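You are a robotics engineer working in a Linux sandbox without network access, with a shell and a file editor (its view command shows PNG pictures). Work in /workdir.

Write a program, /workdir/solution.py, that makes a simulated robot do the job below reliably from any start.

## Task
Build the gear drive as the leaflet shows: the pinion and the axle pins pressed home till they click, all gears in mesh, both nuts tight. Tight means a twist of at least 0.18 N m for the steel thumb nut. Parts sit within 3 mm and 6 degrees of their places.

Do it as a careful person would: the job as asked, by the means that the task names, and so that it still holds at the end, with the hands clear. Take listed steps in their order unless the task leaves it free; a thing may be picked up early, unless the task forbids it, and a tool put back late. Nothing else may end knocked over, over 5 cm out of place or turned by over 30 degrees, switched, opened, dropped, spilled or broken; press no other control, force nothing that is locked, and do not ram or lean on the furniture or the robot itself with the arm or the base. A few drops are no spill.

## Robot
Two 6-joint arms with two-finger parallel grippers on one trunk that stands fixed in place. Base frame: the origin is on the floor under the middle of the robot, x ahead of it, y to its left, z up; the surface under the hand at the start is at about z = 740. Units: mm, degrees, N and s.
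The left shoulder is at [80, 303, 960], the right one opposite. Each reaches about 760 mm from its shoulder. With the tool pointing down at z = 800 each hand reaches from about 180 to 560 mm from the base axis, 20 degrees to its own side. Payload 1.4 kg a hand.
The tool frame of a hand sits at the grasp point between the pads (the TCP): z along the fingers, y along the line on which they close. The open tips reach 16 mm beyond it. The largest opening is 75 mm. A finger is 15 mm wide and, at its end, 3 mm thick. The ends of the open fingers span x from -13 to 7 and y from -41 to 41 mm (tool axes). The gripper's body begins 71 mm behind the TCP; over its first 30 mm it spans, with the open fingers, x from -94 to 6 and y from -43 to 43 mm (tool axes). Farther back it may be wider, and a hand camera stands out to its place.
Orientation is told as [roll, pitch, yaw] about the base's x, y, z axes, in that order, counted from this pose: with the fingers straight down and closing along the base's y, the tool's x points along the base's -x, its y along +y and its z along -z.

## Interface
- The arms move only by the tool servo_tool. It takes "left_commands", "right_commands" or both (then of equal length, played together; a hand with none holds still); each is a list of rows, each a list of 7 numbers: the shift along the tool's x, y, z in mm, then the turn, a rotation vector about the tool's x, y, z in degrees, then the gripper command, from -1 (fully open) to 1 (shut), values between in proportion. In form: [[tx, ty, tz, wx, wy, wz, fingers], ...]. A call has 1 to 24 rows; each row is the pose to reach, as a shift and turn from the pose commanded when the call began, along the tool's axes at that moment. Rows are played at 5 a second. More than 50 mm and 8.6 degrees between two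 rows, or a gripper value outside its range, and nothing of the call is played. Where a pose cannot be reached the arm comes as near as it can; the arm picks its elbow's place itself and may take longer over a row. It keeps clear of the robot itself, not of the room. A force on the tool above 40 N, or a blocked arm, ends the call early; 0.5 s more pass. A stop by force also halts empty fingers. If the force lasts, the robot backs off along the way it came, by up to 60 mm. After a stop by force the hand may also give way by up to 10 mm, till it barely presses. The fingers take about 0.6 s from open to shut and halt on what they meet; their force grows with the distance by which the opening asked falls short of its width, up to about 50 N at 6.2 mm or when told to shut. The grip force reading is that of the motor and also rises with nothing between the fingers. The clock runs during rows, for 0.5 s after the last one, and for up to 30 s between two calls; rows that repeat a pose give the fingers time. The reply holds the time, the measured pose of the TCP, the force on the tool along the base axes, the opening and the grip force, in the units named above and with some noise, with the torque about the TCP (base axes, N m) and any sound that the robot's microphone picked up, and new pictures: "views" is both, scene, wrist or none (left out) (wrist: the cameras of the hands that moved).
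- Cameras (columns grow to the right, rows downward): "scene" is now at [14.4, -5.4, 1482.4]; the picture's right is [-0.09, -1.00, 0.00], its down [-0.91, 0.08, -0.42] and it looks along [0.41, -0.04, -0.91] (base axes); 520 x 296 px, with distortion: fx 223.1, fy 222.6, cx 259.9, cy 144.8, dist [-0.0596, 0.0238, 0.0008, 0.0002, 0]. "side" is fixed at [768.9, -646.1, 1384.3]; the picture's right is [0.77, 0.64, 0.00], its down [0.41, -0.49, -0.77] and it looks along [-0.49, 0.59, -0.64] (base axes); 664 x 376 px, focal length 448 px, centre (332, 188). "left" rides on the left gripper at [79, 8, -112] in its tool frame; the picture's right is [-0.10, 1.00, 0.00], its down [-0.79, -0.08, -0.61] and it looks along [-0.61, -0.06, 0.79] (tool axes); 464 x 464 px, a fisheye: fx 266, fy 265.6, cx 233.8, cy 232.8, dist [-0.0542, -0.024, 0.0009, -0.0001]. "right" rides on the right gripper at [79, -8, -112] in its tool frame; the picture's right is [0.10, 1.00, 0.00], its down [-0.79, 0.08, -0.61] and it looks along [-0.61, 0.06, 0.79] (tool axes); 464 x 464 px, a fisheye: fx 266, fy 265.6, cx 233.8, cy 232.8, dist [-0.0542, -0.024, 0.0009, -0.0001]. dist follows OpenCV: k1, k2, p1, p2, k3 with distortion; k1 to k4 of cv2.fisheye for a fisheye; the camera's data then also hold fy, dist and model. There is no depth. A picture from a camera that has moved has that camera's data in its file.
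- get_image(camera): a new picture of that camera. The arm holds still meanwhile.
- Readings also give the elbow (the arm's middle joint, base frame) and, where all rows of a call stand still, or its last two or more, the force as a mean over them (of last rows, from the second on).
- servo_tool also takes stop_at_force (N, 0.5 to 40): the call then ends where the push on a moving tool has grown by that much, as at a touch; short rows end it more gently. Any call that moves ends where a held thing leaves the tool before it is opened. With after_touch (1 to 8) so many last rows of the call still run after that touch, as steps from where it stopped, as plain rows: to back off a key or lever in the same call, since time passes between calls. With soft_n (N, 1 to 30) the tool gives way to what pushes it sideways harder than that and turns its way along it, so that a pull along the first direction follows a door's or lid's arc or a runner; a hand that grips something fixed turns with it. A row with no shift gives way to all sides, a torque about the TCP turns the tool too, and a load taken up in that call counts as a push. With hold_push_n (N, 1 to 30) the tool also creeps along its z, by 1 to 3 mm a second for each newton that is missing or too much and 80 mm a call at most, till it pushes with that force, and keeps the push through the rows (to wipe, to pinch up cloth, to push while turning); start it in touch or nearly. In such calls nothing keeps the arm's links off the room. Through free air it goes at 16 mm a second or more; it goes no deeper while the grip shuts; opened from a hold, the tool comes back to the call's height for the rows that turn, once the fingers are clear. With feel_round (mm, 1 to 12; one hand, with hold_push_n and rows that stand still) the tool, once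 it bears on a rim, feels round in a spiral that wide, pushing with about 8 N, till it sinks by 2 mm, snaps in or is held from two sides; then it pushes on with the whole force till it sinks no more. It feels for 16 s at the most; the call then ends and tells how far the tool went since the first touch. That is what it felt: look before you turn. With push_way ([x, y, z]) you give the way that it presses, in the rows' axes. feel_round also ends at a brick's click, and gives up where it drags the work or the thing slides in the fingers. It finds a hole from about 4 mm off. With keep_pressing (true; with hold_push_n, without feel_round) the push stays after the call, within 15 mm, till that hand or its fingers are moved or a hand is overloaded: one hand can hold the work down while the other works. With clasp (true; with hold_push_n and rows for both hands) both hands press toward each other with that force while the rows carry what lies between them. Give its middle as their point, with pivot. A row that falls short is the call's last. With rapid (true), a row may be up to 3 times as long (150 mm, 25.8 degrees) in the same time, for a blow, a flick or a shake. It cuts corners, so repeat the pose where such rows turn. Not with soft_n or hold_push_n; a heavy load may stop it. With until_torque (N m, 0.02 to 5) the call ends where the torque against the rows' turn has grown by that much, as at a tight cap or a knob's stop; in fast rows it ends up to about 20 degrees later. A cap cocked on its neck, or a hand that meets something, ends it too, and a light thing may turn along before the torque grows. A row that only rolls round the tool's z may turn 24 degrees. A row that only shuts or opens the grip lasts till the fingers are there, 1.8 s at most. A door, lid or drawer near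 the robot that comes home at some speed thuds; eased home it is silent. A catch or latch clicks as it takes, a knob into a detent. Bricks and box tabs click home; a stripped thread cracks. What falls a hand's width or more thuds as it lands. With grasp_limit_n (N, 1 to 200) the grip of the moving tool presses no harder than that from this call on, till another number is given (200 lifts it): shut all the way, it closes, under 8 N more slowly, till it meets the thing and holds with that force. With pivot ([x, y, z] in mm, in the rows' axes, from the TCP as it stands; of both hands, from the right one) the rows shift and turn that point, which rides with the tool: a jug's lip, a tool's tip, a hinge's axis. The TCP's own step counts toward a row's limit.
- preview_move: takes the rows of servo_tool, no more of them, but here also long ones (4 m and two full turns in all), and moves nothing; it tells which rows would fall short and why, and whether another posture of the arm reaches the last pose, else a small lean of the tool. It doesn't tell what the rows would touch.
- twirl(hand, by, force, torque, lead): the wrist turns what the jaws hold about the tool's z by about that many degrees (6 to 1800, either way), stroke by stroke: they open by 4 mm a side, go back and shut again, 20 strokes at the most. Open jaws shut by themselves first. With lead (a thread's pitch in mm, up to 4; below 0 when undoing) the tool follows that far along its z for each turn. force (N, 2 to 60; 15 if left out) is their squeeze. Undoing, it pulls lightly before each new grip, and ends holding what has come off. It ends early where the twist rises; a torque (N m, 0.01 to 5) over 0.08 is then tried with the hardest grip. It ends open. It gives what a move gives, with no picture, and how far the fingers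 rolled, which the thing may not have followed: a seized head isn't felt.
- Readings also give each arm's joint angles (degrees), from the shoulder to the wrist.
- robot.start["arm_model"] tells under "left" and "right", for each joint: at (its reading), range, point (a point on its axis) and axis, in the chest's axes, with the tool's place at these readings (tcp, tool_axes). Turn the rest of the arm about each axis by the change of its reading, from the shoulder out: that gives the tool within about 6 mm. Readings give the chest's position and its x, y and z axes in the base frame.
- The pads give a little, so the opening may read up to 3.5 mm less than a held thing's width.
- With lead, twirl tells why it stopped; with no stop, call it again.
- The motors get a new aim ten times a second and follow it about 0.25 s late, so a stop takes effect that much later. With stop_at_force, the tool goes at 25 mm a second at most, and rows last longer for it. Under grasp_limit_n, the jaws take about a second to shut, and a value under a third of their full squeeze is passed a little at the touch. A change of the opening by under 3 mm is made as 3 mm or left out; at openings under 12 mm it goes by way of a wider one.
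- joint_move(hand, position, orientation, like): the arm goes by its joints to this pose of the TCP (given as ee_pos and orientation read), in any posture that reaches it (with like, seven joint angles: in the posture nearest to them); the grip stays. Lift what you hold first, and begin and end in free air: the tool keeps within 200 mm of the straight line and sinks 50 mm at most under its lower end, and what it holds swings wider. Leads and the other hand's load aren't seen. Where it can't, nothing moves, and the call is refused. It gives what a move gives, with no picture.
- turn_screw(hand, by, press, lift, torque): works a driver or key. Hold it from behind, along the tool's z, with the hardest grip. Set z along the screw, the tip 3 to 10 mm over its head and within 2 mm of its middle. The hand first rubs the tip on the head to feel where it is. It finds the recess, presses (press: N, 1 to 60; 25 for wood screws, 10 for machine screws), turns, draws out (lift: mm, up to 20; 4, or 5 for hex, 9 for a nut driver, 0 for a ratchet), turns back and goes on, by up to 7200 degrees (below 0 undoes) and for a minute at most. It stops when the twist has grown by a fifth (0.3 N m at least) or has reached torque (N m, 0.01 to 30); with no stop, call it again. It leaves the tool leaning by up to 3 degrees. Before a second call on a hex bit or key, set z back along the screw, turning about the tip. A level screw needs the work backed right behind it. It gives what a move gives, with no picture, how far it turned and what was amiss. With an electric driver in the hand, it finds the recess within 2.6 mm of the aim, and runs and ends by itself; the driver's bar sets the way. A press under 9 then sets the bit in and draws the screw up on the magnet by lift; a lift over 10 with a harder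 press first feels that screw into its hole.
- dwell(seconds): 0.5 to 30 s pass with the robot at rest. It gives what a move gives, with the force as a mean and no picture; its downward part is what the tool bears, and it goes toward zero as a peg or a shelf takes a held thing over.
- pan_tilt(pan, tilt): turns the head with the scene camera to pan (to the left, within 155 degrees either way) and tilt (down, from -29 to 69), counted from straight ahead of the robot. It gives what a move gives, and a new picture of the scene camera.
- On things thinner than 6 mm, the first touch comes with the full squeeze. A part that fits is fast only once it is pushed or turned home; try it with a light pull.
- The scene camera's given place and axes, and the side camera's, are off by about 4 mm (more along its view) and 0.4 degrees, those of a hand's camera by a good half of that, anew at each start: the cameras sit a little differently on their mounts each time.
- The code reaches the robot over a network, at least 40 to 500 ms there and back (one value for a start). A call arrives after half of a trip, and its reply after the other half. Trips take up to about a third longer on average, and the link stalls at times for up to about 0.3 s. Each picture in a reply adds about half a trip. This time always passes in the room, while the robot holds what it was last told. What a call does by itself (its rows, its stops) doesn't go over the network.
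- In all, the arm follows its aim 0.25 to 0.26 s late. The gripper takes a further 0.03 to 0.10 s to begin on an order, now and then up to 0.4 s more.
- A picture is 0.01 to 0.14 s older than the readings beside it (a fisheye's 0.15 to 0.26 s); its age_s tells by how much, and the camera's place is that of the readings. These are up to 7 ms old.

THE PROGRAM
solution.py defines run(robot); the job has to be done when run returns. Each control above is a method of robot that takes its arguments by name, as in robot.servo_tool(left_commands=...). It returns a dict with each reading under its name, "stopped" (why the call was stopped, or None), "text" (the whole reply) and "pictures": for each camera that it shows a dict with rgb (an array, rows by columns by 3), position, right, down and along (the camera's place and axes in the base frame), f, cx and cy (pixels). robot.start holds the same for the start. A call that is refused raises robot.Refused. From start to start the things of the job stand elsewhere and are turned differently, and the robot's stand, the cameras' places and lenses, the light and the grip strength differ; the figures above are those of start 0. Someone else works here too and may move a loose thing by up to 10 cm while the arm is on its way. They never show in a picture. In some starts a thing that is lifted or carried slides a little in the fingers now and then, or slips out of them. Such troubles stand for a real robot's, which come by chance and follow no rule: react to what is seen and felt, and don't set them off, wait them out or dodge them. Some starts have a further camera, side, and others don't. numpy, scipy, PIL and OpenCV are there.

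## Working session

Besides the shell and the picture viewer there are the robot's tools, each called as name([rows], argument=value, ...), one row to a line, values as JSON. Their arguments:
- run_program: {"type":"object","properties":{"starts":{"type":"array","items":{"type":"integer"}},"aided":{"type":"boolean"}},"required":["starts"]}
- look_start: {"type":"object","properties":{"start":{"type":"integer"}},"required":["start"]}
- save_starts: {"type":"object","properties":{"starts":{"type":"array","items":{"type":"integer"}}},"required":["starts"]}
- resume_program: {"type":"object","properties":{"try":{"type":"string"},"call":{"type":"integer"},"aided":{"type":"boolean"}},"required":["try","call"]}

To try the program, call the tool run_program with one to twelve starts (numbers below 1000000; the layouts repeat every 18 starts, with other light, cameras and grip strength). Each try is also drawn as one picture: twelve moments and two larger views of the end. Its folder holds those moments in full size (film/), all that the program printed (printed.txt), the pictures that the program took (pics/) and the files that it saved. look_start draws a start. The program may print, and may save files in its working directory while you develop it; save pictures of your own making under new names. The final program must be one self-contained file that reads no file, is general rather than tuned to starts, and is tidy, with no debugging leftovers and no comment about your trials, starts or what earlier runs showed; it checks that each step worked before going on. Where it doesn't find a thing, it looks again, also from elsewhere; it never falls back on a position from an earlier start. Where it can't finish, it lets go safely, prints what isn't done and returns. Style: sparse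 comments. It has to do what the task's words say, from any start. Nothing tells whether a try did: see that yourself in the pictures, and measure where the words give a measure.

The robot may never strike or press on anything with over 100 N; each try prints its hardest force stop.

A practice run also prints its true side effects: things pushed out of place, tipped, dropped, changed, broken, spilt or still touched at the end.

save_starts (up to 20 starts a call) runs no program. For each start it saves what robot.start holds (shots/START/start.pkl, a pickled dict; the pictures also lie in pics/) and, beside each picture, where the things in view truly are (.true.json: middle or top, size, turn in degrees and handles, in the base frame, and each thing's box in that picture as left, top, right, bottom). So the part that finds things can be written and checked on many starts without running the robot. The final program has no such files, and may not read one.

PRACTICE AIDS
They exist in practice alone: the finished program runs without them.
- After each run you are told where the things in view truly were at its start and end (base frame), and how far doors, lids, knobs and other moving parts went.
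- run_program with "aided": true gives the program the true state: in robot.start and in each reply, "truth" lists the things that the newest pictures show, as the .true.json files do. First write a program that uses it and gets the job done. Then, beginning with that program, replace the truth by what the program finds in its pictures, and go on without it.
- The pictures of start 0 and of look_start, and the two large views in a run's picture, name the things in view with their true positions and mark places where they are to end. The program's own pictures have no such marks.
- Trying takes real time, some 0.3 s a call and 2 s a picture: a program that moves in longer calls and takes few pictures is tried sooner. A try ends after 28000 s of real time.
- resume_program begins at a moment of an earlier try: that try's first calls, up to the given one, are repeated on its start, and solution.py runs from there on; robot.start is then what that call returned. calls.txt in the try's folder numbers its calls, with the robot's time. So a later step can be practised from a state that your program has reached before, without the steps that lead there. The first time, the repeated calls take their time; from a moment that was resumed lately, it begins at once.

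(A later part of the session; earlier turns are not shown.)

run_program(starts=[19,20,21,22,24,25,33])

```text
start 19: the program ran to its end; ended at 1934 s after 718 calls; force stops 0; side effects: none; picture: runs/035_start19/film.png
truly, at the start (base frame, mm): red gear motor middle [647.0, -79.0, 767.0], turned -163.0 degrees; yellow spacer middle [566.0, 335.0, 755.0], turned 145.0 degrees; yellow gear middle [525.0, 278.0, 765.0], turned -90.0 degrees; orange spacer middle [328.0, 133.0, 759.0], turned 78.0 degrees; orange gear middle [374.0, 362.0, 761.0], turned 59.0 degrees; blue spacer middle [399.0, 263.0, 763.0], turned 95.0 degrees; blue gear middle [618.0, 284.0, 757.0], turned -5.0 degrees; black sleeve middle [598.0, 73.0, 779.0], turned 131.0 degrees; black sleeve middle [467.0, 276.0, 779.0], turned -106.0 degrees; bridge bar middle [370.0, -10.0, 764.0], turned -90.0 degrees; white pinion middle [489.0, -354.0, 758.0], turned -33.0 degrees; axle pin middle [490.0, -210.0, 783.0], turned -90.0 degrees; axle pin middle [490.0, -260.0, 783.0], turned -90.0 degrees; axle pin middle [490.0, -310.0, 783.0], turned -90.0 degrees; steel thumb nut middle [645.0, -226.0, 755.0], turned 63.0 degrees; steel thumb nut middle [420.0, -339.0, 755.0], turned -21.0 degrees
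truly, at the end (base frame, mm): red gear motor middle [490.0, -71.0, 779.0], turned -90.0 degrees; yellow spacer middle [490.0, -9.0, 781.0], turned -174.0 degrees; yellow gear middle [489.0, -9.0, 803.0], turned -120.0 degrees; orange spacer middle [490.0, 28.0, 785.0], turned 105.0 degrees; orange gear middle [490.0, 28.0, 807.0], turned -164.0 degrees; blue spacer middle [489.0, 64.0, 789.0], turned -24.0 degrees; blue gear middle [489.0, 64.0, 811.0], turned -61.0 degrees; black sleeve middle [490.0, -124.0, 790.0], turned 150.0 degrees; black sleeve middle [490.0, 105.0, 790.0], turned -59.0 degrees; bridge bar middle [489.0, -9.0, 823.0], turned -90.0 degrees; white pinion middle [490.0, -46.0, 796.0], turned -50.0 degrees; axle pin middle [490.0, 28.0, 795.0], turned -35.0 degrees; axle pin middle [490.0, 64.0, 795.0], turned -14.0 degrees; axle pin middle [490.0, -9.0, 795.0], turned -103.0 degrees; steel thumb nut middle [489.0, -123.0, 832.0], turned 52.0 degrees; steel thumb nut middle [490.0, 105.0, 832.0], turned 153.0 degrees

start 20: the program ran to its end; ended at 3213 s after 1132 calls; force stops 0; side effects: none; picture: runs/035_start20/film.png
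truly, at the start (base frame, mm): red gear motor middle [340.0, -252.0, 767.0], turned -57.0 degrees; yellow spacer middle [379.0, 417.0, 755.0], turned 107.0 degrees; yellow gear middle [529.0, 362.0, 765.0], turned 76.0 degrees; orange spacer middle [476.0, 273.0, 759.0], turned 70.0 degrees; orange gear middle [586.0, 133.0, 761.0], turned 142.0 degrees; blue spacer middle [353.0, 19.0, 763.0], turned -65.0 degrees; blue gear middle [562.0, -37.0, 757.0], turned -48.0 degrees; black sleeve middle [357.0, 190.0, 779.0], turned -127.0 degrees; black sleeve middle [414.0, 405.0, 779.0], turned -92.0 degrees; bridge bar middle [320.0, 40.0, 764.0], turned -90.0 degrees; white pinion middle [437.0, -342.0, 758.0], turned -105.0 degrees; axle pin middle [440.0, -160.0, 783.0], turned -90.0 degrees; axle pin middle [440.0, -210.0, 783.0], turned -90.0 degrees; axle pin middle [440.0, -260.0, 783.0], turned -90.0 degrees; steel thumb nut middle [499.0, -374.0, 755.0], turned -29.0 degrees; steel thumb nut middle [339.0, -121.0, 755.0], turned -62.0 degrees
truly, at the end (base frame, mm): red gear motor middle [440.0, -21.0, 779.0], turned -89.0 degrees; yellow spacer middle [440.0, 41.0, 781.0], turned 126.0 degrees; yellow gear middle [440.0, 41.0, 803.0], turned 41.0 degrees; orange spacer middle [440.0, 78.0, 785.0], turned 69.0 degrees; orange gear middle [440.0, 78.0, 807.0], turned -128.0 degrees; blue spacer middle [440.0, 114.0, 789.0], turned -34.0 degrees; blue gear middle [441.0, 114.0, 811.0], turned -34.0 degrees; black sleeve middle [440.0, -73.0, 790.0], turned 18.0 degrees; black sleeve middle [441.0, 154.0, 790.0], turned -65.0 degrees; bridge bar middle [441.0, 41.0, 823.0], turned -90.0 degrees; white pinion middle [440.0, 5.0, 796.0], turned -70.0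 degrees; axle pin middle [440.0, 77.0, 795.0], turned -30.0 degrees; axle pin middle [440.0, 41.0, 796.0], turned -132.0 degrees; axle pin middle [441.0, 114.0, 795.0], turned 9.0 degrees; steel thumb nut middle [440.0, -74.0, 833.0], turned -38.0 degrees; steel thumb nut middle [441.0, 154.0, 832.0], turned 116.0 degrees

start 21: the program ran to its end; ended at 2168 s after 791 calls; force stops 0; side effects: none; picture: runs/035_start21/film.png
truly, at the start (base frame, mm): red gear motor middle [619.0, -431.0, 767.0], turned -56.0 degrees; yellow spacer middle [356.0, 250.0, 755.0], turned -34.0 degrees; yellow gear middle [355.0, 321.0, 765.0], turned -132.0 degrees; orange spacer middle [524.0, 133.0, 759.0], turned 123.0 degrees; orange gear middle [499.0, 310.0, 761.0], turned -148.0 degrees; blue spacer middle [539.0, -52.0, 763.0], turned 151.0 degrees; blue gear middle [607.0, -2.0, 757.0], turned 88.0 degrees; black sleeve middle [582.0, -64.0, 779.0], turned -27.0 degrees; black sleeve middle [280.0, 38.0, 779.0], turned -122.0 degrees; bridge bar middle [320.0, -60.0, 764.0], turned -90.0 degrees; white pinion middle [621.0, -204.0, 758.0], turned 145.0 degrees; axle pin middle [440.0, -260.0, 783.0], turned -90.0 degrees; axle pin middle [440.0, -310.0, 783.0], turned -90.0 degrees; axle pin middle [440.0, -360.0, 783.0], turned -90.0 degrees; steel thumb nut middle [528.0, -218.0, 755.0], turned -66.0 degrees; steel thumb nut middle [486.0, -355.0, 755.0], turned 25.0 degrees
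truly, at the end (base frame, mm): red gear motor middle [441.0, -122.0, 779.0], turned -85.0 degrees; yellow spacer middle [440.0, -60.0, 781.0], turned -142.0 degrees; yellow gear middle [440.0, -60.0, 803.0], turned -120.0 degrees; orange spacer middle [440.0, -23.0, 785.0], turned 24.0 degrees; orange gear middle [440.0, -23.0, 807.0], turned -136.0 degrees; blue spacer middle [441.0, 13.0, 789.0], turned 152.0 degrees; blue gear middle [441.0, 13.0, 811.0], turned 52.0 degrees; black sleeve middle [440.0, -174.0, 790.0], turned -42.0 degrees; black sleeve middle [441.0, 53.0, 790.0], turned -42.0 degrees; bridge bar middle [440.0, -60.0, 823.0], turned -90.0 degrees; white pinion middle [438.0, -97.0, 796.0], turned 128.0 degrees; axle pin middle [441.0, 13.0, 795.0], turned -71.0 degrees; axle pin middle [440.0, -23.0, 795.0], turned -55.0 degrees; axle pin middle [440.0, -60.0, 795.0], turned -50.0 degrees; steel thumb nut middle [440.0, -174.0, 832.0], turned -111.0 degrees; steel thumb nut middle [441.0, 54.0, 832.0], turned -2.0 degrees

start 22: the program ran to its end; ended at 2622 s after 816 calls; force stops 0; side effects: none; picture: runs/035_start22/film.png
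truly, at the start (base frame, mm): red gear motor middle [386.0, -363.0, 767.0], turned 148.0 degrees; yellow spacer middle [241.0, 368.0, 755.0], turned 148.0 degrees; yellow gear middle [404.0, 396.0, 765.0], turned -153.0 degrees; orange spacer middle [271.0, -3.0, 759.0], turned 116.0 degrees; orange gear middle [425.0, 224.0, 761.0], turned 141.0 degrees; blue spacer middle [470.0, 314.0, 763.0], turned -160.0 degrees; blue gear middle [514.0, 109.0, 757.0], turned -142.0 degrees; black sleeve middle [301.0, 437.0, 779.0], turned -46.0 degrees; black sleeve middle [412.0, 139.0, 779.0], turned -140.0 degrees; bridge bar middle [220.0, 40.0, 764.0], turned -90.0 degrees; white pinion middle [418.0, 34.0, 758.0], turned -58.0 degrees; axle pin middle [340.0, -160.0, 783.0], turned -90.0 degrees; axle pin middle [340.0, -210.0, 783.0], turned -90.0 degrees; axle pin middle [340.0, -260.0, 783.0], turned -90.0 degrees; steel thumb nut middle [185.0, -144.0, 755.0], turned -29.0 degrees; steel thumb nut middle [539.0, -192.0, 755.0], turned -101.0 degrees
truly, at the end (base frame, mm): red gear motor middle [339.0, -22.0, 779.0], turned -90.0 degrees; yellow gear middle [340.0, 40.0, 803.0], turned 89.0 degrees; orange spacer middle [340.0, 77.0, 785.0], turned 48.0 degrees; orange gear middle [340.0, 77.0, 807.0], turned 147.0 degrees; blue spacer middle [340.0, 113.0, 789.0], turned -162.0 degrees; blue gear middle [340.0, 113.0, 811.0], turned -168.0 degrees; black sleeve middle [340.0, 153.0, 790.0], turned -52.0 degrees; black sleeve middle [339.0, -75.0, 790.0], turned -46.0 degrees; bridge bar middle [340.0, 39.0, 823.0], turned -91.0 degrees; white pinion middle [339.0, 4.0, 796.0], turned -88.0 degrees; axle pin middle [340.0, 40.0, 795.0], turned -76.0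 degrees; axle pin middle [340.0, 77.0, 795.0], turned -85.0 degrees; axle pin middle [340.0, 113.0, 795.0], turned -55.0 degrees; steel thumb nut middle [341.0, 154.0, 832.0], turned 125.0 degrees; steel thumb nut middle [339.0, -74.0, 833.0], turned -48.0 degrees; teal platter middle [440.0, -710.0, 814.0], turned -90.0 degrees

start 24: the program ran to its end; ended at 2368 s after 790 calls; force stops 0; side effects: none; picture: runs/035_start24/film.png
truly, at the start (base frame, mm): red gear motor middle [504.0, -21.0, 767.0], turned 110.0 degrees; yellow spacer middle [505.0, 340.0, 755.0], turned -31.0 degrees; yellow gear middle [409.0, 347.0, 765.0], turned -84.0 degrees; orange spacer middle [324.0, 35.0, 759.0], turned -71.0 degrees; orange gear middle [304.0, 355.0, 761.0], turned -118.0 degrees; blue spacer middle [521.0, 111.0, 763.0], turned -137.0 degrees; blue gear middle [542.0, 248.0, 757.0], turned -77.0 degrees; black sleeve middle [224.0, 178.0, 779.0], turned -17.0 degrees; black sleeve middle [303.0, 198.0, 779.0], turned 95.0 degrees; bridge bar middle [270.0, -10.0, 764.0], turned -90.0 degrees; white pinion middle [465.0, -119.0, 758.0], turned -32.0 degrees; axle pin middle [390.0, -210.0, 783.0], turned -90.0 degrees; axle pin middle [390.0, -260.0, 783.0], turned -90.0 degrees; axle pin middle [390.0, -310.0, 783.0], turned -90.0 degrees; steel thumb nut middle [326.0, -188.0, 755.0], turned 78.0 degrees; steel thumb nut middle [266.0, -376.0, 755.0], turned 106.0 degrees
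truly, at the end (base frame, mm): red gear motor middle [391.0, -72.0, 779.0], turned -90.0 degrees; yellow spacer middle [390.0, -10.0, 781.0], turned -86.0 degrees; yellow gear middle [391.0, -10.0, 803.0], turned -124.0 degrees; orange spacer middle [391.0, 27.0, 785.0], turned 35.0 degrees; orange gear middle [390.0, 27.0, 807.0], turned 117.0 degrees; blue spacer middle [390.0, 63.0, 789.0], turned 61.0 degrees; blue gear middle [391.0, 63.0, 811.0], turned 106.0 degrees; black sleeve middle [391.0, 104.0, 790.0], turned 109.0 degrees; black sleeve middle [390.0, -124.0, 790.0], turned 91.0 degrees; bridge bar middle [390.0, -10.0, 823.0], turned -90.0 degrees; white pinion middle [391.0, -46.0, 796.0], turned -33.0 degrees; axle pin middle [390.0, 63.0, 795.0], turned 120.0 degrees; axle pin middle [390.0, -10.0, 795.0], turned -100.0 degrees; axle pin middle [390.0, 27.0, 795.0], turned -50.0 degrees; steel thumb nut middle [390.0, -124.0, 832.0], turned 11.0 degrees; steel thumb nut middle [390.0, 104.0, 833.0], turned -165.0 degrees

start 25: the program ran to its end; ended at 2399 s after 839 calls; force stops 0; side effects: none; picture: runs/035_start25/film.png
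truly, at the start (base frame, mm): red gear motor middle [549.0, -70.0, 767.0], turned -139.0 degrees; yellow spacer middle [601.0, 275.0, 755.0], turned -121.0 degrees; yellow gear middle [550.0, 354.0, 765.0], turned 133.0 degrees; orange spacer middle [554.0, 82.0, 759.0], turned 122.0 degrees; orange gear middle [613.0, 151.0, 761.0], turned -164.0 degrees; blue spacer middle [519.0, 109.0, 763.0], turned -66.0 degrees; blue gear middle [517.0, 187.0, 757.0], turned -57.0 degrees; black sleeve middle [550.0, 1.0, 779.0], turned 72.0 degrees; black sleeve middle [328.0, 333.0, 779.0], turned -148.0 degrees; bridge bar middle [320.0, -10.0, 764.0], turned -90.0 degrees; white pinion middle [387.0, -383.0, 758.0], turned 172.0 degrees; axle pin middle [440.0, -210.0, 783.0], turned -90.0 degrees; axle pin middle [440.0, -260.0, 783.0], turned -90.0 degrees; axle pin middle [440.0, -310.0, 783.0], turned -90.0 degrees; steel thumb nut middle [575.0, -309.0, 755.0], turned -173.0 degrees; steel thumb nut middle [504.0, -217.0, 755.0], turned -127.0 degrees
truly, at the end (base frame, mm): red gear motor middle [440.0, -71.0, 779.0], turned -90.0 degrees; yellow spacer middle [440.0, -10.0, 781.0], turned -99.0 degrees; yellow gear middle [440.0, -10.0, 803.0], turned 120.0 degrees; orange spacer middle [440.0, 27.0, 785.0], turned -158.0 degrees; orange gear middle [440.0, 27.0, 807.0], turned 161.0 degrees; blue spacer middle [440.0, 63.0, 789.0], turned -158.0 degrees; blue gear middle [440.0, 63.0, 811.0], turned -60.0 degrees; black sleeve middle [440.0, -124.0, 790.0], turned 41.0 degrees; black sleeve middle [440.0, 104.0, 790.0], turned -3.0 degrees; bridge bar middle [440.0, -10.0, 823.0], turned -90.0 degrees; white pinion middle [440.0, -46.0, 796.0], turned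 -64.0 degrees; axle pin middle [440.0, -10.0, 795.0], turned -25.0 degrees; axle pin middle [440.0, 27.0, 795.0], turned -25.0 degrees; axle pin middle [440.0, 63.0, 795.0], turned 0.0 degrees; steel thumb nut middle [440.0, -124.0, 832.0], turned 141.0 degrees; steel thumb nut middle [440.0, 104.0, 832.0], turned 90.0 degrees

start 33: the program ran to its end; ended at 585 s after 184 calls; force stops 0; side effects: none; picture: runs/035_start33/film.png
truly, at the start (base frame, mm): red gear motor middle [543.0, -270.0, 767.0], turned 80.0 degrees; yellow spacer middle [224.0, 173.0, 755.0], turned -6.0 degrees; yellow gear middle [517.0, 322.0, 765.0], turned 37.0 degrees; orange spacer middle [367.0, 231.0, 759.0], turned -14.0 degrees; orange gear middle [564.0, -14.0, 761.0], turned 154.0 degrees; blue spacer middle [254.0, 312.0, 763.0], turned 123.0 degrees; blue gear middle [533.0, 79.0, 757.0], turned 131.0 degrees; black sleeve middle [473.0, -63.0, 779.0], turned -162.0 degrees; black sleeve middle [399.0, 212.0, 779.0], turned 172.0 degrees; bridge bar middle [270.0, -10.0, 764.0], turned -90.0 degrees; white pinion middle [321.0, -177.0, 758.0], turned -168.0 degrees; axle pin middle [390.0, -210.0, 783.0], turned -90.0 degrees; axle pin middle [390.0, -260.0, 783.0], turned -90.0 degrees; axle pin middle [390.0, -310.0, 783.0], turned -90.0 degrees; steel thumb nut middle [318.0, 49.0, 755.0], turned -89.0 degrees; steel thumb nut middle [283.0, -368.0, 755.0], turned 143.0 degrees
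truly, at the end (base frame, mm): red gear motor middle [390.0, -72.0, 779.0], turned -89.0 degrees; yellow spacer middle [326.0, 93.0, 755.0], turned -11.0 degrees; yellow gear middle [517.0, 322.0, 765.0], turned 37.0 degrees; orange spacer middle [367.0, 231.0, 759.0], turned -14.0 degrees; orange gear middle [564.0, -14.0, 761.0], turned 154.0 degrees; blue spacer middle [254.0, 312.0, 763.0], turned 123.0 degrees; blue gear middle [533.0, 79.0, 757.0], turned 131.0 degrees; black sleeve middle [473.0, -63.0, 779.0], turned -162.0 degrees; black sleeve middle [399.0, 212.0, 779.0], turned 172.0 degrees; bridge bar middle [270.0, -10.0, 764.0], turned -90.0 degrees; white pinion middle [390.0, -47.0, 796.0], turned 102.0 degrees; axle pin middle [390.0, -9.0, 795.0], turned -90.0 degrees; axle pin middle [390.0, 63.0, 795.0], turned -55.0 degrees; axle pin middle [390.0, 27.0, 795.0], turned -50.0 degrees; steel thumb nut middle [318.0, 49.0, 755.0], turned -89.0 degrees; steel thumb nut middle [283.0, -368.0, 755.0], turned 143.0 degrees
the yellow spacer there is no way to take the yellow spacer to its place
```

```bash
cd /workdir; ls; wc -l src/*; cat dev/build.sh; ls runs | tail -20
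```

```text
dev
pics
runs
shots
solution.py
src
src_031
start0
v
   124 src/a_geometry.py
    80 src/b_edges.py
   210 src/c_view.py
   238 src/d_shapes.py
   129 src/e_chain.py
   199 src/f_arm.py
    55 src/g_room.py
   202 src/h_find.py
   238 src/i_bench.py
   436 src/j_work.py
   266 src/k_job.py
    17 src/l_run.py
  2194 total
#!/bin/bash
cd /workdir; cat src/[a-z]_*.py > solution.py; for f in "$@"; do cat dev/$f.py >> solution.py; done; python3 -c "import ast;ast.parse(open('solution.py').read())"
032_start2
032_start4
032_start5
032_start9
033_start13
033_start15
033_start2
033_start4
033_start9
034_start2
034_start4
034_start7
034_start9
035_start19
035_start20
035_start21
035_start22
035_start24
035_start25
035_start33
```

```bash
cd /workdir; cat src/j_work.py
```

```text
# ---------------------------------------------------------------- handling parts

TILTS = np.array([-35, -25, -16, -8, 0, 8, 16, 25, 33, 40, 47, 54])
SET_TILTS = (-34, 49)
SLIDES = np.outer(np.arange(-10.5, 5, 1.5), UP)
SPOTS = [(90, -110), (300, -100), (300, 110), (90, 130)]


@dataclass
class Seat:
    """Where a part belongs. Its foot meets its mate at the height mouth, and is in once it is depth below it.

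    pitch is the turn after which the part fits again, 0 for any turn.
    """
    pose: np.ndarray
    mouth: float
    pitch: float = 0
    depth: float = 4
    clicks: bool = False

    @property
    def lift(self):
        return self.mouth - self.pose[2, 3]


@dataclass
class Grasp:
    cost: float
    arm: Arm = None
    thing: Thing = None
    grip: Grip = None
    yaw: float = 0
    tilt: float = 0

    @property
    def pose(self):
        thing = self.thing
        start = thing.pose if thing.shape.keyed or thing.astray else frame(thing.pose[:3, 3])
        return start @ self.grip.hand(self.yaw, self.tilt)


@dataclass(eq=False)
class Held:
    """A part in the fingers, with its pose in the hand's frame now and as it was taken, or as it was last felt."""
    shape: Shape
    grip: Grip
    pose: np.ndarray
    taken: np.ndarray
    felt: bool = False


def overlap(hand, shape, pose):
    """How far the fingertips reach below the top of a part."""
    return moved(pose, surface(shape.cylinders))[:, 2].max() - moved(hand, [(-7, 0, 16), (7, 0, 16)])[:, 2].min()


class Worker(Bench):
    """Finds, takes and sets parts."""

    def look(self, arm):
        view = arm.view()
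        self.sight_plate(arm, view)
        return view

    def look_at(self, spot, arm=None, height=200, scatter=0, unlike=(), tilt=0):
        """A picture of this spot from above, far from those in unlike; None where the arm cannot take one."""
        arm = arm or self.arms[int(moved(inverse(self.arms[0].chain.stand), (*spot[:2], 0))[1] < 0)]
        for _ in range(3):
            joints, options = self.viewpoints(arm, [spot], (-30, -20, -10, 0, 10, 20, 30, 40), height)
            if not len(joints):
                break
            costs = abs(joints[:, 5]) / 3 + abs(options[:, 2] - tilt) + self.random.uniform(0, scatter, len(joints))
            if unlike:
                eyes = moved(arm.chain.pose(joints), arm.mount[None, :3, 3])
                costs -= norm(eyes - [view.pose[:3, 3] for view in unlike]).min(1)
            with suppress(Trouble):
                self.use(arm)
                self.travel(arm, joints[costs.argmin()], hold=4, look=True, opening=75)
                return self.look(arm)
        return None

    def survey(self, arm, scatter=0):
        """Pictures of this arm's half of the mat."""
        spots = np.array(SPOTS) * (-1 if arm.side == 'left' else 1, 1) + self.random.uniform(-scatter, scatter, (4, 2))
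        return [view for spot in spots if (view := self.look_at(spot, arm, 200 - scatter, scatter))]

    def prepare(self):
        self.find_stand()
        views = []
        for arm in self.arms:
            self.calibrate(arm)
            views += self.survey(arm)
        for arm in self.arms:
            arm.chain.base = twist(sum(other.chain.errors[:6] for other in self.arms) / 3) @ arm.chain.stand
        self.update(views, strict=False)
        for score, pose in candidates(STAND, views):
            if score > 0.4 and self.vacant(pose[:3, 3]):
                self.things.append(Thing(STAND, pose, True))
        self.things += [Thing(RESTS, bar.pose, True) for bar in self.loose(BAR) if bar.shape is BAR]

    def all_found(self, shape):
        return len(self.loose(shape)) >= self.wanted[shape.name]

    def hunt(self, shape, views):
        """Searches for a part that has fallen over or onto something: by its colour, then by its outline from near."""
        def clues(views):
            known = [(thing.pose, thing.shape.cylinders) for thing in [self.plate] + self.things if not thing.lost]
            return [evidence(view, shape, known + [(np.eye(4), Plate.fittings)]) for view in views]

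        far, best = clues(views), (0.33, None)
        guesses = [fit_blob(shape, views, far, place) for place in blobs(views, far)[:6]]
        for score, pose in sorted(guesses, key=lambda pair: -pair[0])[:3]:
            trace('blob', score, pose is not None and pose[:3, 3])
            if score < max(0.15, best[0] - 0.2):
                break
            place, near = moved(pose, surface(shape.cylinders)).mean(0), []
            for _ in range(4):
                if view := self.look_at(place, None, 110 + place[2], 20, near):
                    near.append(view)
                    self.update([view], 260)
                if self.all_found(shape):
                    return
            best = max(best, fit_blob(shape, near, clues(near), place), key=lambda pair: pair[0])
            trace('stray', best[0], best[1] is not None and (best[1][:3, 3], best[1][:3, 2]))
        if best[1] is not None:
            self.register(Thing(shape, best[1], astray=True))

    def seek(self, shape):
        """The loose things of a kind. Looks for those that are gone, first where they were."""
        views = []
        for thing in self.lost(shape):
            for scatter in (0, 50, 50):
                spot = thing.pose[:2, 3] + self.random.uniform(-scatter, scatter, 2)
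                if not self.all_found(shape) and (view := self.look_at(spot, None, 180, scatter)):
                    views.append(view)
                    self.update(views[-3:], 400)
        for scatter in (0, 40, 60):
            for arm in self.arms:
                if not self.all_found(shape) and (seen := self.survey(arm, scatter)):
                    views += seen
                    self.update(seen, strict=not scatter)
            if views and not self.all_found(shape):
                self.hunt(shape, views[-14:])
            if self.loose(shape):
                return self.loose(shape)
        raise Trouble(f'no {shape.name} is to be seen')

    def check_nuts(self, nuts):
        """From straight above a nut looks the same either way up, so each is looked at aslant."""
        for nut in nuts:
            if not nut.astray and (view := self.look_at(nut.pose[:2, 3], None, 80, tilt=30)):
                self.update([view], 260)
        return not any(nut.lost or nut not in self.things for nut in nuts)

    def sight_held(self, arm, view, start, spread, scan=()):
        """Where the picture shows the part to be in the hand, in whose shade a pale part may look dark."""
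        def model(eye, coarse):
            edges = shape.edges(eye, coarse)
            edges[:, 9:] *= coarse or shape.step != LIGHT
            return edges

        shape, hand, view = arm.held.shape, inverse(start), copy(view)
        pivot = frame(moved(hand, PAD)[2] * UP, hand_yaw(hand) * UP)
        view.held, view.opening = [], view.opening + 1.4
        pose, found = measure(view, shape, model, inverse(arm.mount) @ start, spread, pivot, scan=scan)
        return arm.mount @ pose, found

    def holds(self, arm):
        return arm.opening > 0.7 * arm.held.grip.width - 1

    def check_hold(self, arm):
        """Looks at the plate and at the part in the fingers, which may have slid."""
        held = arm.held
        if not self.holds(arm):
            raise Trouble(f'the {held.shape.name} has slipped out of the fingers')
        view = self.look(arm)
        pose, found = self.sight_held(arm, view, held.taken, (0.5, 0.4, 1.2, 0.3, 0.6, 1.5))
        if found.share > 0.35:
            held.pose = pose
        if not (held.felt or held.shape is PIN):
            slid, other = self.sight_held(arm, view, held.taken, (1.2, 0.5, 5, 0.4, 3, 2), SLIDES)
            far = norm(other.values[:3]) > 2 or abs(other.values[4]) > 2
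            if far and other.score > 1.3 * found.score + 2 and other.share > SURE:
                trace('slid', untwist(inverse(held.taken) @ slid), found.score, other.score, other.share)
                held.pose = held.taken = slid

    def effort(self, arm, poses, lift, opening, without=()):
        """How awkward it is to work in each pose and to rise from it; infinite where it cannot be done."""
        joints, good = arm.chain.reach(poses)
        costs = np.full(len(poses), np.inf)
        if good.any():
            poses, joints, points = poses[good], joints[good], hand_points(round(opening))
            higher, solved = arm.chain.solve(raised(poses, lift), joints)
            gaps = self.gap(arm, poses, opening, without)
            wrist = moved(arm.chain.stand, arm.chain.links(joints)[1][:, 3:])[..., 2].min(1)
            possible = (solved & arm.chain.roomy(higher) & (gaps > 1.8) & (wrist > 85)
                        & (moved(poses, points)[..., 2].min(1) > 2))
            strain = np.maximum(0, 65 - higher[:, 2]) / 2 + np.maximum(0, abs(higher[:, 5]) - 60) / 5
            to_plinth = box_gap(moved(arm.chain.read(joints), points), *PLINTH).min(1)
            sight = moved(inverse(arm.chain.base) @ poses, [PAD, arm.mount[:3, 3]]).swapaxes(0, 1)
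            risk = (np.interp(to_plinth, (-20, 0, 7, 16), (400, 150, 30, 0)) + 30 * behind_plinth(*sight)
                    + 25 * arm.misgiving(poses))
            costs[good] = np.where(possible, strain + risk + 60 / np.maximum(gaps, 1), np.inf)
        return costs

    def plan(self, thing, seat=None):
        """The best grasp of a thing with which it also goes to its seat, if one is given."""
        best = Grasp(np.inf)
        for arm in self.arms:
            for grip in thing.shape.grips:
                if grip.cost >= best.cost or grip.ahead and seat is not None:
                    continue
                hands = grip.hand(*grid(grip.yaws, TILTS).T)
                opening = grip.width + grip.spare
                start = thing.pose if thing.shape.keyed else frame(thing.pose[:3, 3])
                costs = self.effort(arm, start @ hands, max(25, thing.shape.height - grip.floor + 12), opening, [thing])
                costs = costs.reshape(-1, len(TILTS)) + np.maximum(TILTS, -TILTS / 2) + grip.cost
                if seat is not None and costs.min() < np.inf:
                    put = self.effort(arm, seat.pose @ hands, seat.lift + 16, opening, [thing])
                    put = put.reshape(-1, len(TILTS)) + 2 * np.maximum(TILTS - 25, 0)
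                    costs += put if thing.shape.keyed else put.min(0)
                i, j = np.unravel_index(costs.argmin(), costs.shape)
                if costs[i, j] < best.cost:
                    best = Grasp(costs[i, j], arm, thing, grip, grip.yaws[i], TILTS[j])
        return best

    def plan_rescue(self, thing):
        """The best grasp round the widest part of a thing that is astray, with which it can be righted the most."""
        _, y, radius, foot, top = np.transpose(thing.shape.cylinders)
        width, level = 2 * max(abs(y) + radius), np.maximum((foot + top) / 2 + 2, top - 6)[radius.argmax()]
        yaws, tilts = grid(thing.shape.grips[0].yaws, np.arange(-180, 180, 4)).T
        slants = (thing.pose @ hand_pose((0, 0, 0), yaws, tilts))[:, 2]
        level_jaws = (abs(slants[:, 1]) < 0.4) & (slants[:, 2] < -0.55)
        yaws, tilts, slants = yaws[level_jaws], tilts[level_jaws], slants[level_jaws]
        left = abs(tilts - np.clip(tilts, *SET_TILTS))
        best, low = Grasp(np.inf), max(0, 9.3 - moved(thing.pose, level * UP)[2])
        for arm in self.arms:
            for lift in (0, 3, 6):
                grip = Pinch(width, 0, min(16, 75 - width), middle=level * UP + (low + lift) * thing.pose[2, :3])
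                costs = self.effort(arm, thing.pose @ grip.hand(yaws, tilts), 25, width + grip.spare, [thing])
                costs += 4 * left + 3 * lift + 150 * abs(slants[:, 1]) + 30 * abs(slants[:, 0])
                if costs.min(initial=np.inf) < best.cost:
                    best = Grasp(costs.min(), arm, thing, grip, yaws[costs.argmin()], tilts[costs.argmin()])
        return best

    def pick(self, grasp):
        """Closes the fingers on a thing, after a look from high above it and one from close by."""
        def hover():
            return self.above(arm, grasp.pose, over)

        arm, thing, grip = grasp.arm, grasp.thing, grasp.grip
        shape, opening = thing.shape, grip.width + grip.spare
        over = overlap(grasp.pose, shape, thing.pose) + 6
        self.use(arm)
        way_down = self.way_up(arm, arm.chain.reach(hover())[0], 80)[::-1]
        self.travel(arm, way_down[0], hold=5, look=True, opening=opening, grasp_limit_n=200)
        for near in (False, True):
            before = grasp.pose
            if near:
                arm.follow(way_down[1:] or way_down, hold=0)
                arm.settle(hover(), 1.5)
            self.update([self.look(arm)], 200 if near else 280)
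            if thing.lost or thing not in self.things or norm(untwist(inverse(before) @ grasp.pose)) > 15:
                raise Trouble(f'the {shape.name} is not where it was')
            if self.gap(arm, grasp.pose, opening, [thing])[0] < 0.5:
                raise Trouble(f'something is in the way of the {shape.name}')
        if norm(arm.miss(hover())[:2]) > 1.5:
            arm.settle(hover(), 1.2)
        sag = 0
        for attempt in range(3):
            arm.glide(raised(grasp.pose, sag), 3)
            below = arm.miss(grasp.pose)[2]
            if below > 1.5 and grip.floor > 5 and attempt < 2:
                sag += below
                arm.glide(raised(grasp.pose, 8), 3, hold=0)
            elif below > -1.2:
                break
        trace('grip', arm.miss(grasp.pose), arm.force)
        thing.lost = not thing.fixed
        if arm.miss(grasp.pose)[2] < -3:
            raise Trouble(f'the fingers do not get down round the {shape.name}')
        arm.rest(opening=0, hold=3, look=True)
        if not -4.5 - 3 * thing.astray < arm.opening - grip.width < 1.5 + 3 * thing.astray:
            self.let_go(arm, opening, over + 10)
            raise Trouble(f'the fingers did not close on the {shape.name}')
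        view = self.look(arm)
        pose = inverse(arm.pose) @ thing.pose
        pose[1, 3] -= moved(pose, moved(inverse(pose), PAD)[2] * UP + (grip.ahead, 0, 0))[1]
        arm.held = Held(shape, grip, pose, pose)
        pose, found = self.sight_held(arm, view, pose, (1.5, 0.5, 0.5, 0.4, 0.3, 3))
        if found.share > 0.35 and not thing.astray:
            arm.held.pose = arm.held.taken = pose
        self.things.remove(thing)
        self.wanted[shape.name] -= not thing.fixed
        if shape is STOOD_PIN:
            arm.held.shape = PIN
            self.things.append(Thing(HOLDER, thing.pose, True))

    def let_go(self, arm, opening, rise):
        arm.rest(hold=1)
        arm.rest(opening=opening, hold=3)
        arm.held = None
        arm.glide(self.above(arm, arm.pose, rise), 6, look=True)

    def release(self, arm):
        held = arm.held
        self.let_go(arm, held.grip.width + held.grip.spare, overlap(arm.pose, held.shape, self.foot(arm)) + 14)

    def foot(self, arm):
        return arm.pose @ arm.held.pose

    def height(self, arm):
        return moved(self.foot(arm), arm.held.shape.feet)[:, 2].max()

    def hand_at(self, arm, seat, yaw):
        """The hand's pose that has the held part on its seat, looking as near toward yaw as that allows."""
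        turn = wrapped(yaw - hand_yaw(seat.pose @ inverse(arm.held.pose)))
        if seat.pitch:
            turn = np.round(turn / seat.pitch) * seat.pitch
        return seat.pose @ spin(turn) @ inverse(arm.held.pose)

    def bring(self, arm, seat):
        """Carries the held part to over its seat; gives the hand's yaw there."""
        grip = arm.held.grip
        hands = self.hand_at(arm, seat, np.arange(0, 360, 5))
        costs = self.effort(arm, raised(hands, 2.5), seat.lift + 12, grip.width + grip.spare)
        if costs.min() == np.inf:
            raise Trouble(f'the {arm.held.shape.name} cannot be brought to its place as it is held')
        hand = hands[np.argmin(costs + abs(wrapped(hand_yaw(hands) - 90)) / 30)]
        self.travel(arm, arm.chain.reach(raised(hand, seat.lift + 15))[0], settle=True, look=True)
        return hand_yaw(hand)

    def free_poses(self, arm, stance, centre):
        """Poses on the mat near centre in which the held part can be put down, with what each costs."""
        held = arm.held
        radius = max(np.hypot(x, y) + r for x, y, r, _, _ in held.shape.cylinders)
        spots = grid(np.arange(-350, 351, 35), np.arange(-165, 166, 33), [4])
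        room = np.minimum.reduce([room_gap(spots + height * UP, arm.chain.base) for height in (0, 45)]
                                 + [thing.gap(spots) for thing in self.things])
        spots = spots[room > min(radius, 45) + 18 + lean(stance) / 6] * (1, 1, 0)
        spots = spots[np.argsort(norm(spots - centre))[:40]]
        poses = frame(spots[:, None], np.outer(np.arange(0, 360, 30), UP)) @ stance
        hands = poses.reshape(-1, 4, 4) @ inverse(held.pose)
        costs = self.effort(arm, raised(hands, 4), 16, held.grip.width + 16)
        good = costs < np.inf
        costs[good] += np.where(self.gap(arm, hands[good], 0, load=held) > 8, 0, np.inf)
        costs = costs.reshape(poses.shape[:2]) + norm(spots - centre)[:, None] / 12
        if not held.shape.keyed:
            costs[costs > costs.min(1, keepdims=True)] = np.inf
        return sorted(zip(costs[costs < np.inf], poses[costs < np.inf]), key=lambda pair: pair[0])

    def stances(self, arm):
        """Poses of the held part over a spot of the mat: as upright as the hand allows, then less so.

        An upturned part is turned till it will settle on its foot, for which the hand has to stay higher.
        """
        held = arm.held
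        tilt = np.degrees(np.arctan2(-held.pose[0, 2], -held.pose[2, 2]))
        tips = [tilt - np.clip(tilt, *np.multiply(SET_TILTS, share)) for share in (1, 0.8, 0.5)]
        tips = [np.clip(tips[0], -most, most) for most in (62, 68)] + tips
        for tip in dict.fromkeys(tips if isinstance(held.grip, Pinch) else [0] + tips):
            stance = frame(turn=tip * held.pose[1, :3])
            hand = moved(stance @ inverse(held.pose), hand_points(round(held.grip.width + 16)))
            yield raised(stance, -min(moved(stance, surface(held.shape.cylinders))[:, 2].min(), hand[:, 2].min() - 1))

    def set_down(self, arm, seat=None):
        """Stands the held part on a free spot of the mat, if possible one from which it gets to its seat."""
        held, pinched = arm.held, isinstance(arm.held.grip, Pinch)
        shape = LYING_BAR if held.shape is BAR else held.shape
        centre = np.r_[(self.foot(arm) if seat is None else seat.pose)[0, 3], -60, 0]
        choices = next(filter(None, (self.free_poses(arm, stance, centre) for stance in self.stances(arm))), None)
        if not choices:
            raise Trouble(f'there is no room to put the {shape.name} down')
        pose, tip = choices[0][1], lean(choices[0][1])
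        if seat is not None and not pinched:
            pose = min(choices[:14], key=lambda pair: pair[0] + min(self.plan(Thing(shape, pair[1]), seat).cost, 500))[1]
        self.travel(arm, arm.chain.reach(raised(pose @ inverse(held.pose), 16))[0], settle=True, look=True)
        goal = pose @ inverse(held.pose)
        if not pinched:
            self.check_hold(arm)
            goal = self.hand_at(arm, Seat(pose, 0), hand_yaw(goal))
        trace('set down', tip, pose[:3, 3], lean(goal @ FINGERS_DOWN))
        arm.settle(raised(goal, 6), 2)
        arm.glide(raised(goal, -3), 1.5)
        thing = Thing(shape, frame((*self.foot(arm)[:2, 3], 0), heading(self.foot(arm)) * UP), lost=pinched or tip > 5)
        held.grip = replace(held.grip, spare=16)
        self.release(arm)
        self.things.append(thing)
        self.wanted[shape.name] += 1
        self.update([self.look(arm)], 200)

    def fetch(self, shape, seat):
        """Takes a part so that it can go to its seat, by way of another spot if need be; gives the arm."""
        dearest = np.inf if shape is PIN else 110
        for _ in range(6):
            things = self.seek(shape)
            if shape is NUT and not self.check_nuts(things):
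                continue
            if strays := [thing for thing in things if thing.astray]:
                things, grasp, direct = strays, self.plan_rescue(strays[0]), False
            else:
                grasp = min((self.plan(thing, seat) for thing in things), key=lambda grasp: grasp.cost)
                direct, dearest = grasp.cost < dearest, np.inf
                if not direct:
                    grasp = min((self.plan(thing) for thing in things), key=lambda grasp: grasp.cost)
            trace('plan', direct, grasp.cost, grasp.arm and grasp.arm.side, grasp.yaw, grasp.tilt)
            if grasp.cost == np.inf:
                for thing in things:
                    thing.lost = True
                break
            self.pick(grasp)
            grasp.arm.glide(self.above(grasp.arm, grasp.arm.pose, 22), 4)
            if direct:
                return grasp.arm
            self.set_down(grasp.arm, seat)
        raise Trouble(f'there is no way to take the {shape.name} to its place')

    def recover(self):
        """Gets the hands empty and clear. A part that has slipped out is to be looked for again."""
        for arm in self.arms:
            for _ in range(4):
                with suppress(Trouble):
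                    if arm.held and self.holds(arm):
                        self.set_down(arm)
                    elif arm.held:
                        self.things.append(Thing(arm.held.shape, frame((*self.foot(arm)[:2, 3], 0)), lost=True))
                        self.wanted[arm.held.shape.name] += 1
                        arm.held = None
                    if arm.grip == 1:
                        arm.rest(opening=arm.opening + 10, hold=3)
                    self.park(arm)
                    break
            if arm.held:
                raise Trouble(f'the {arm.held.shape.name} cannot be put down')
```

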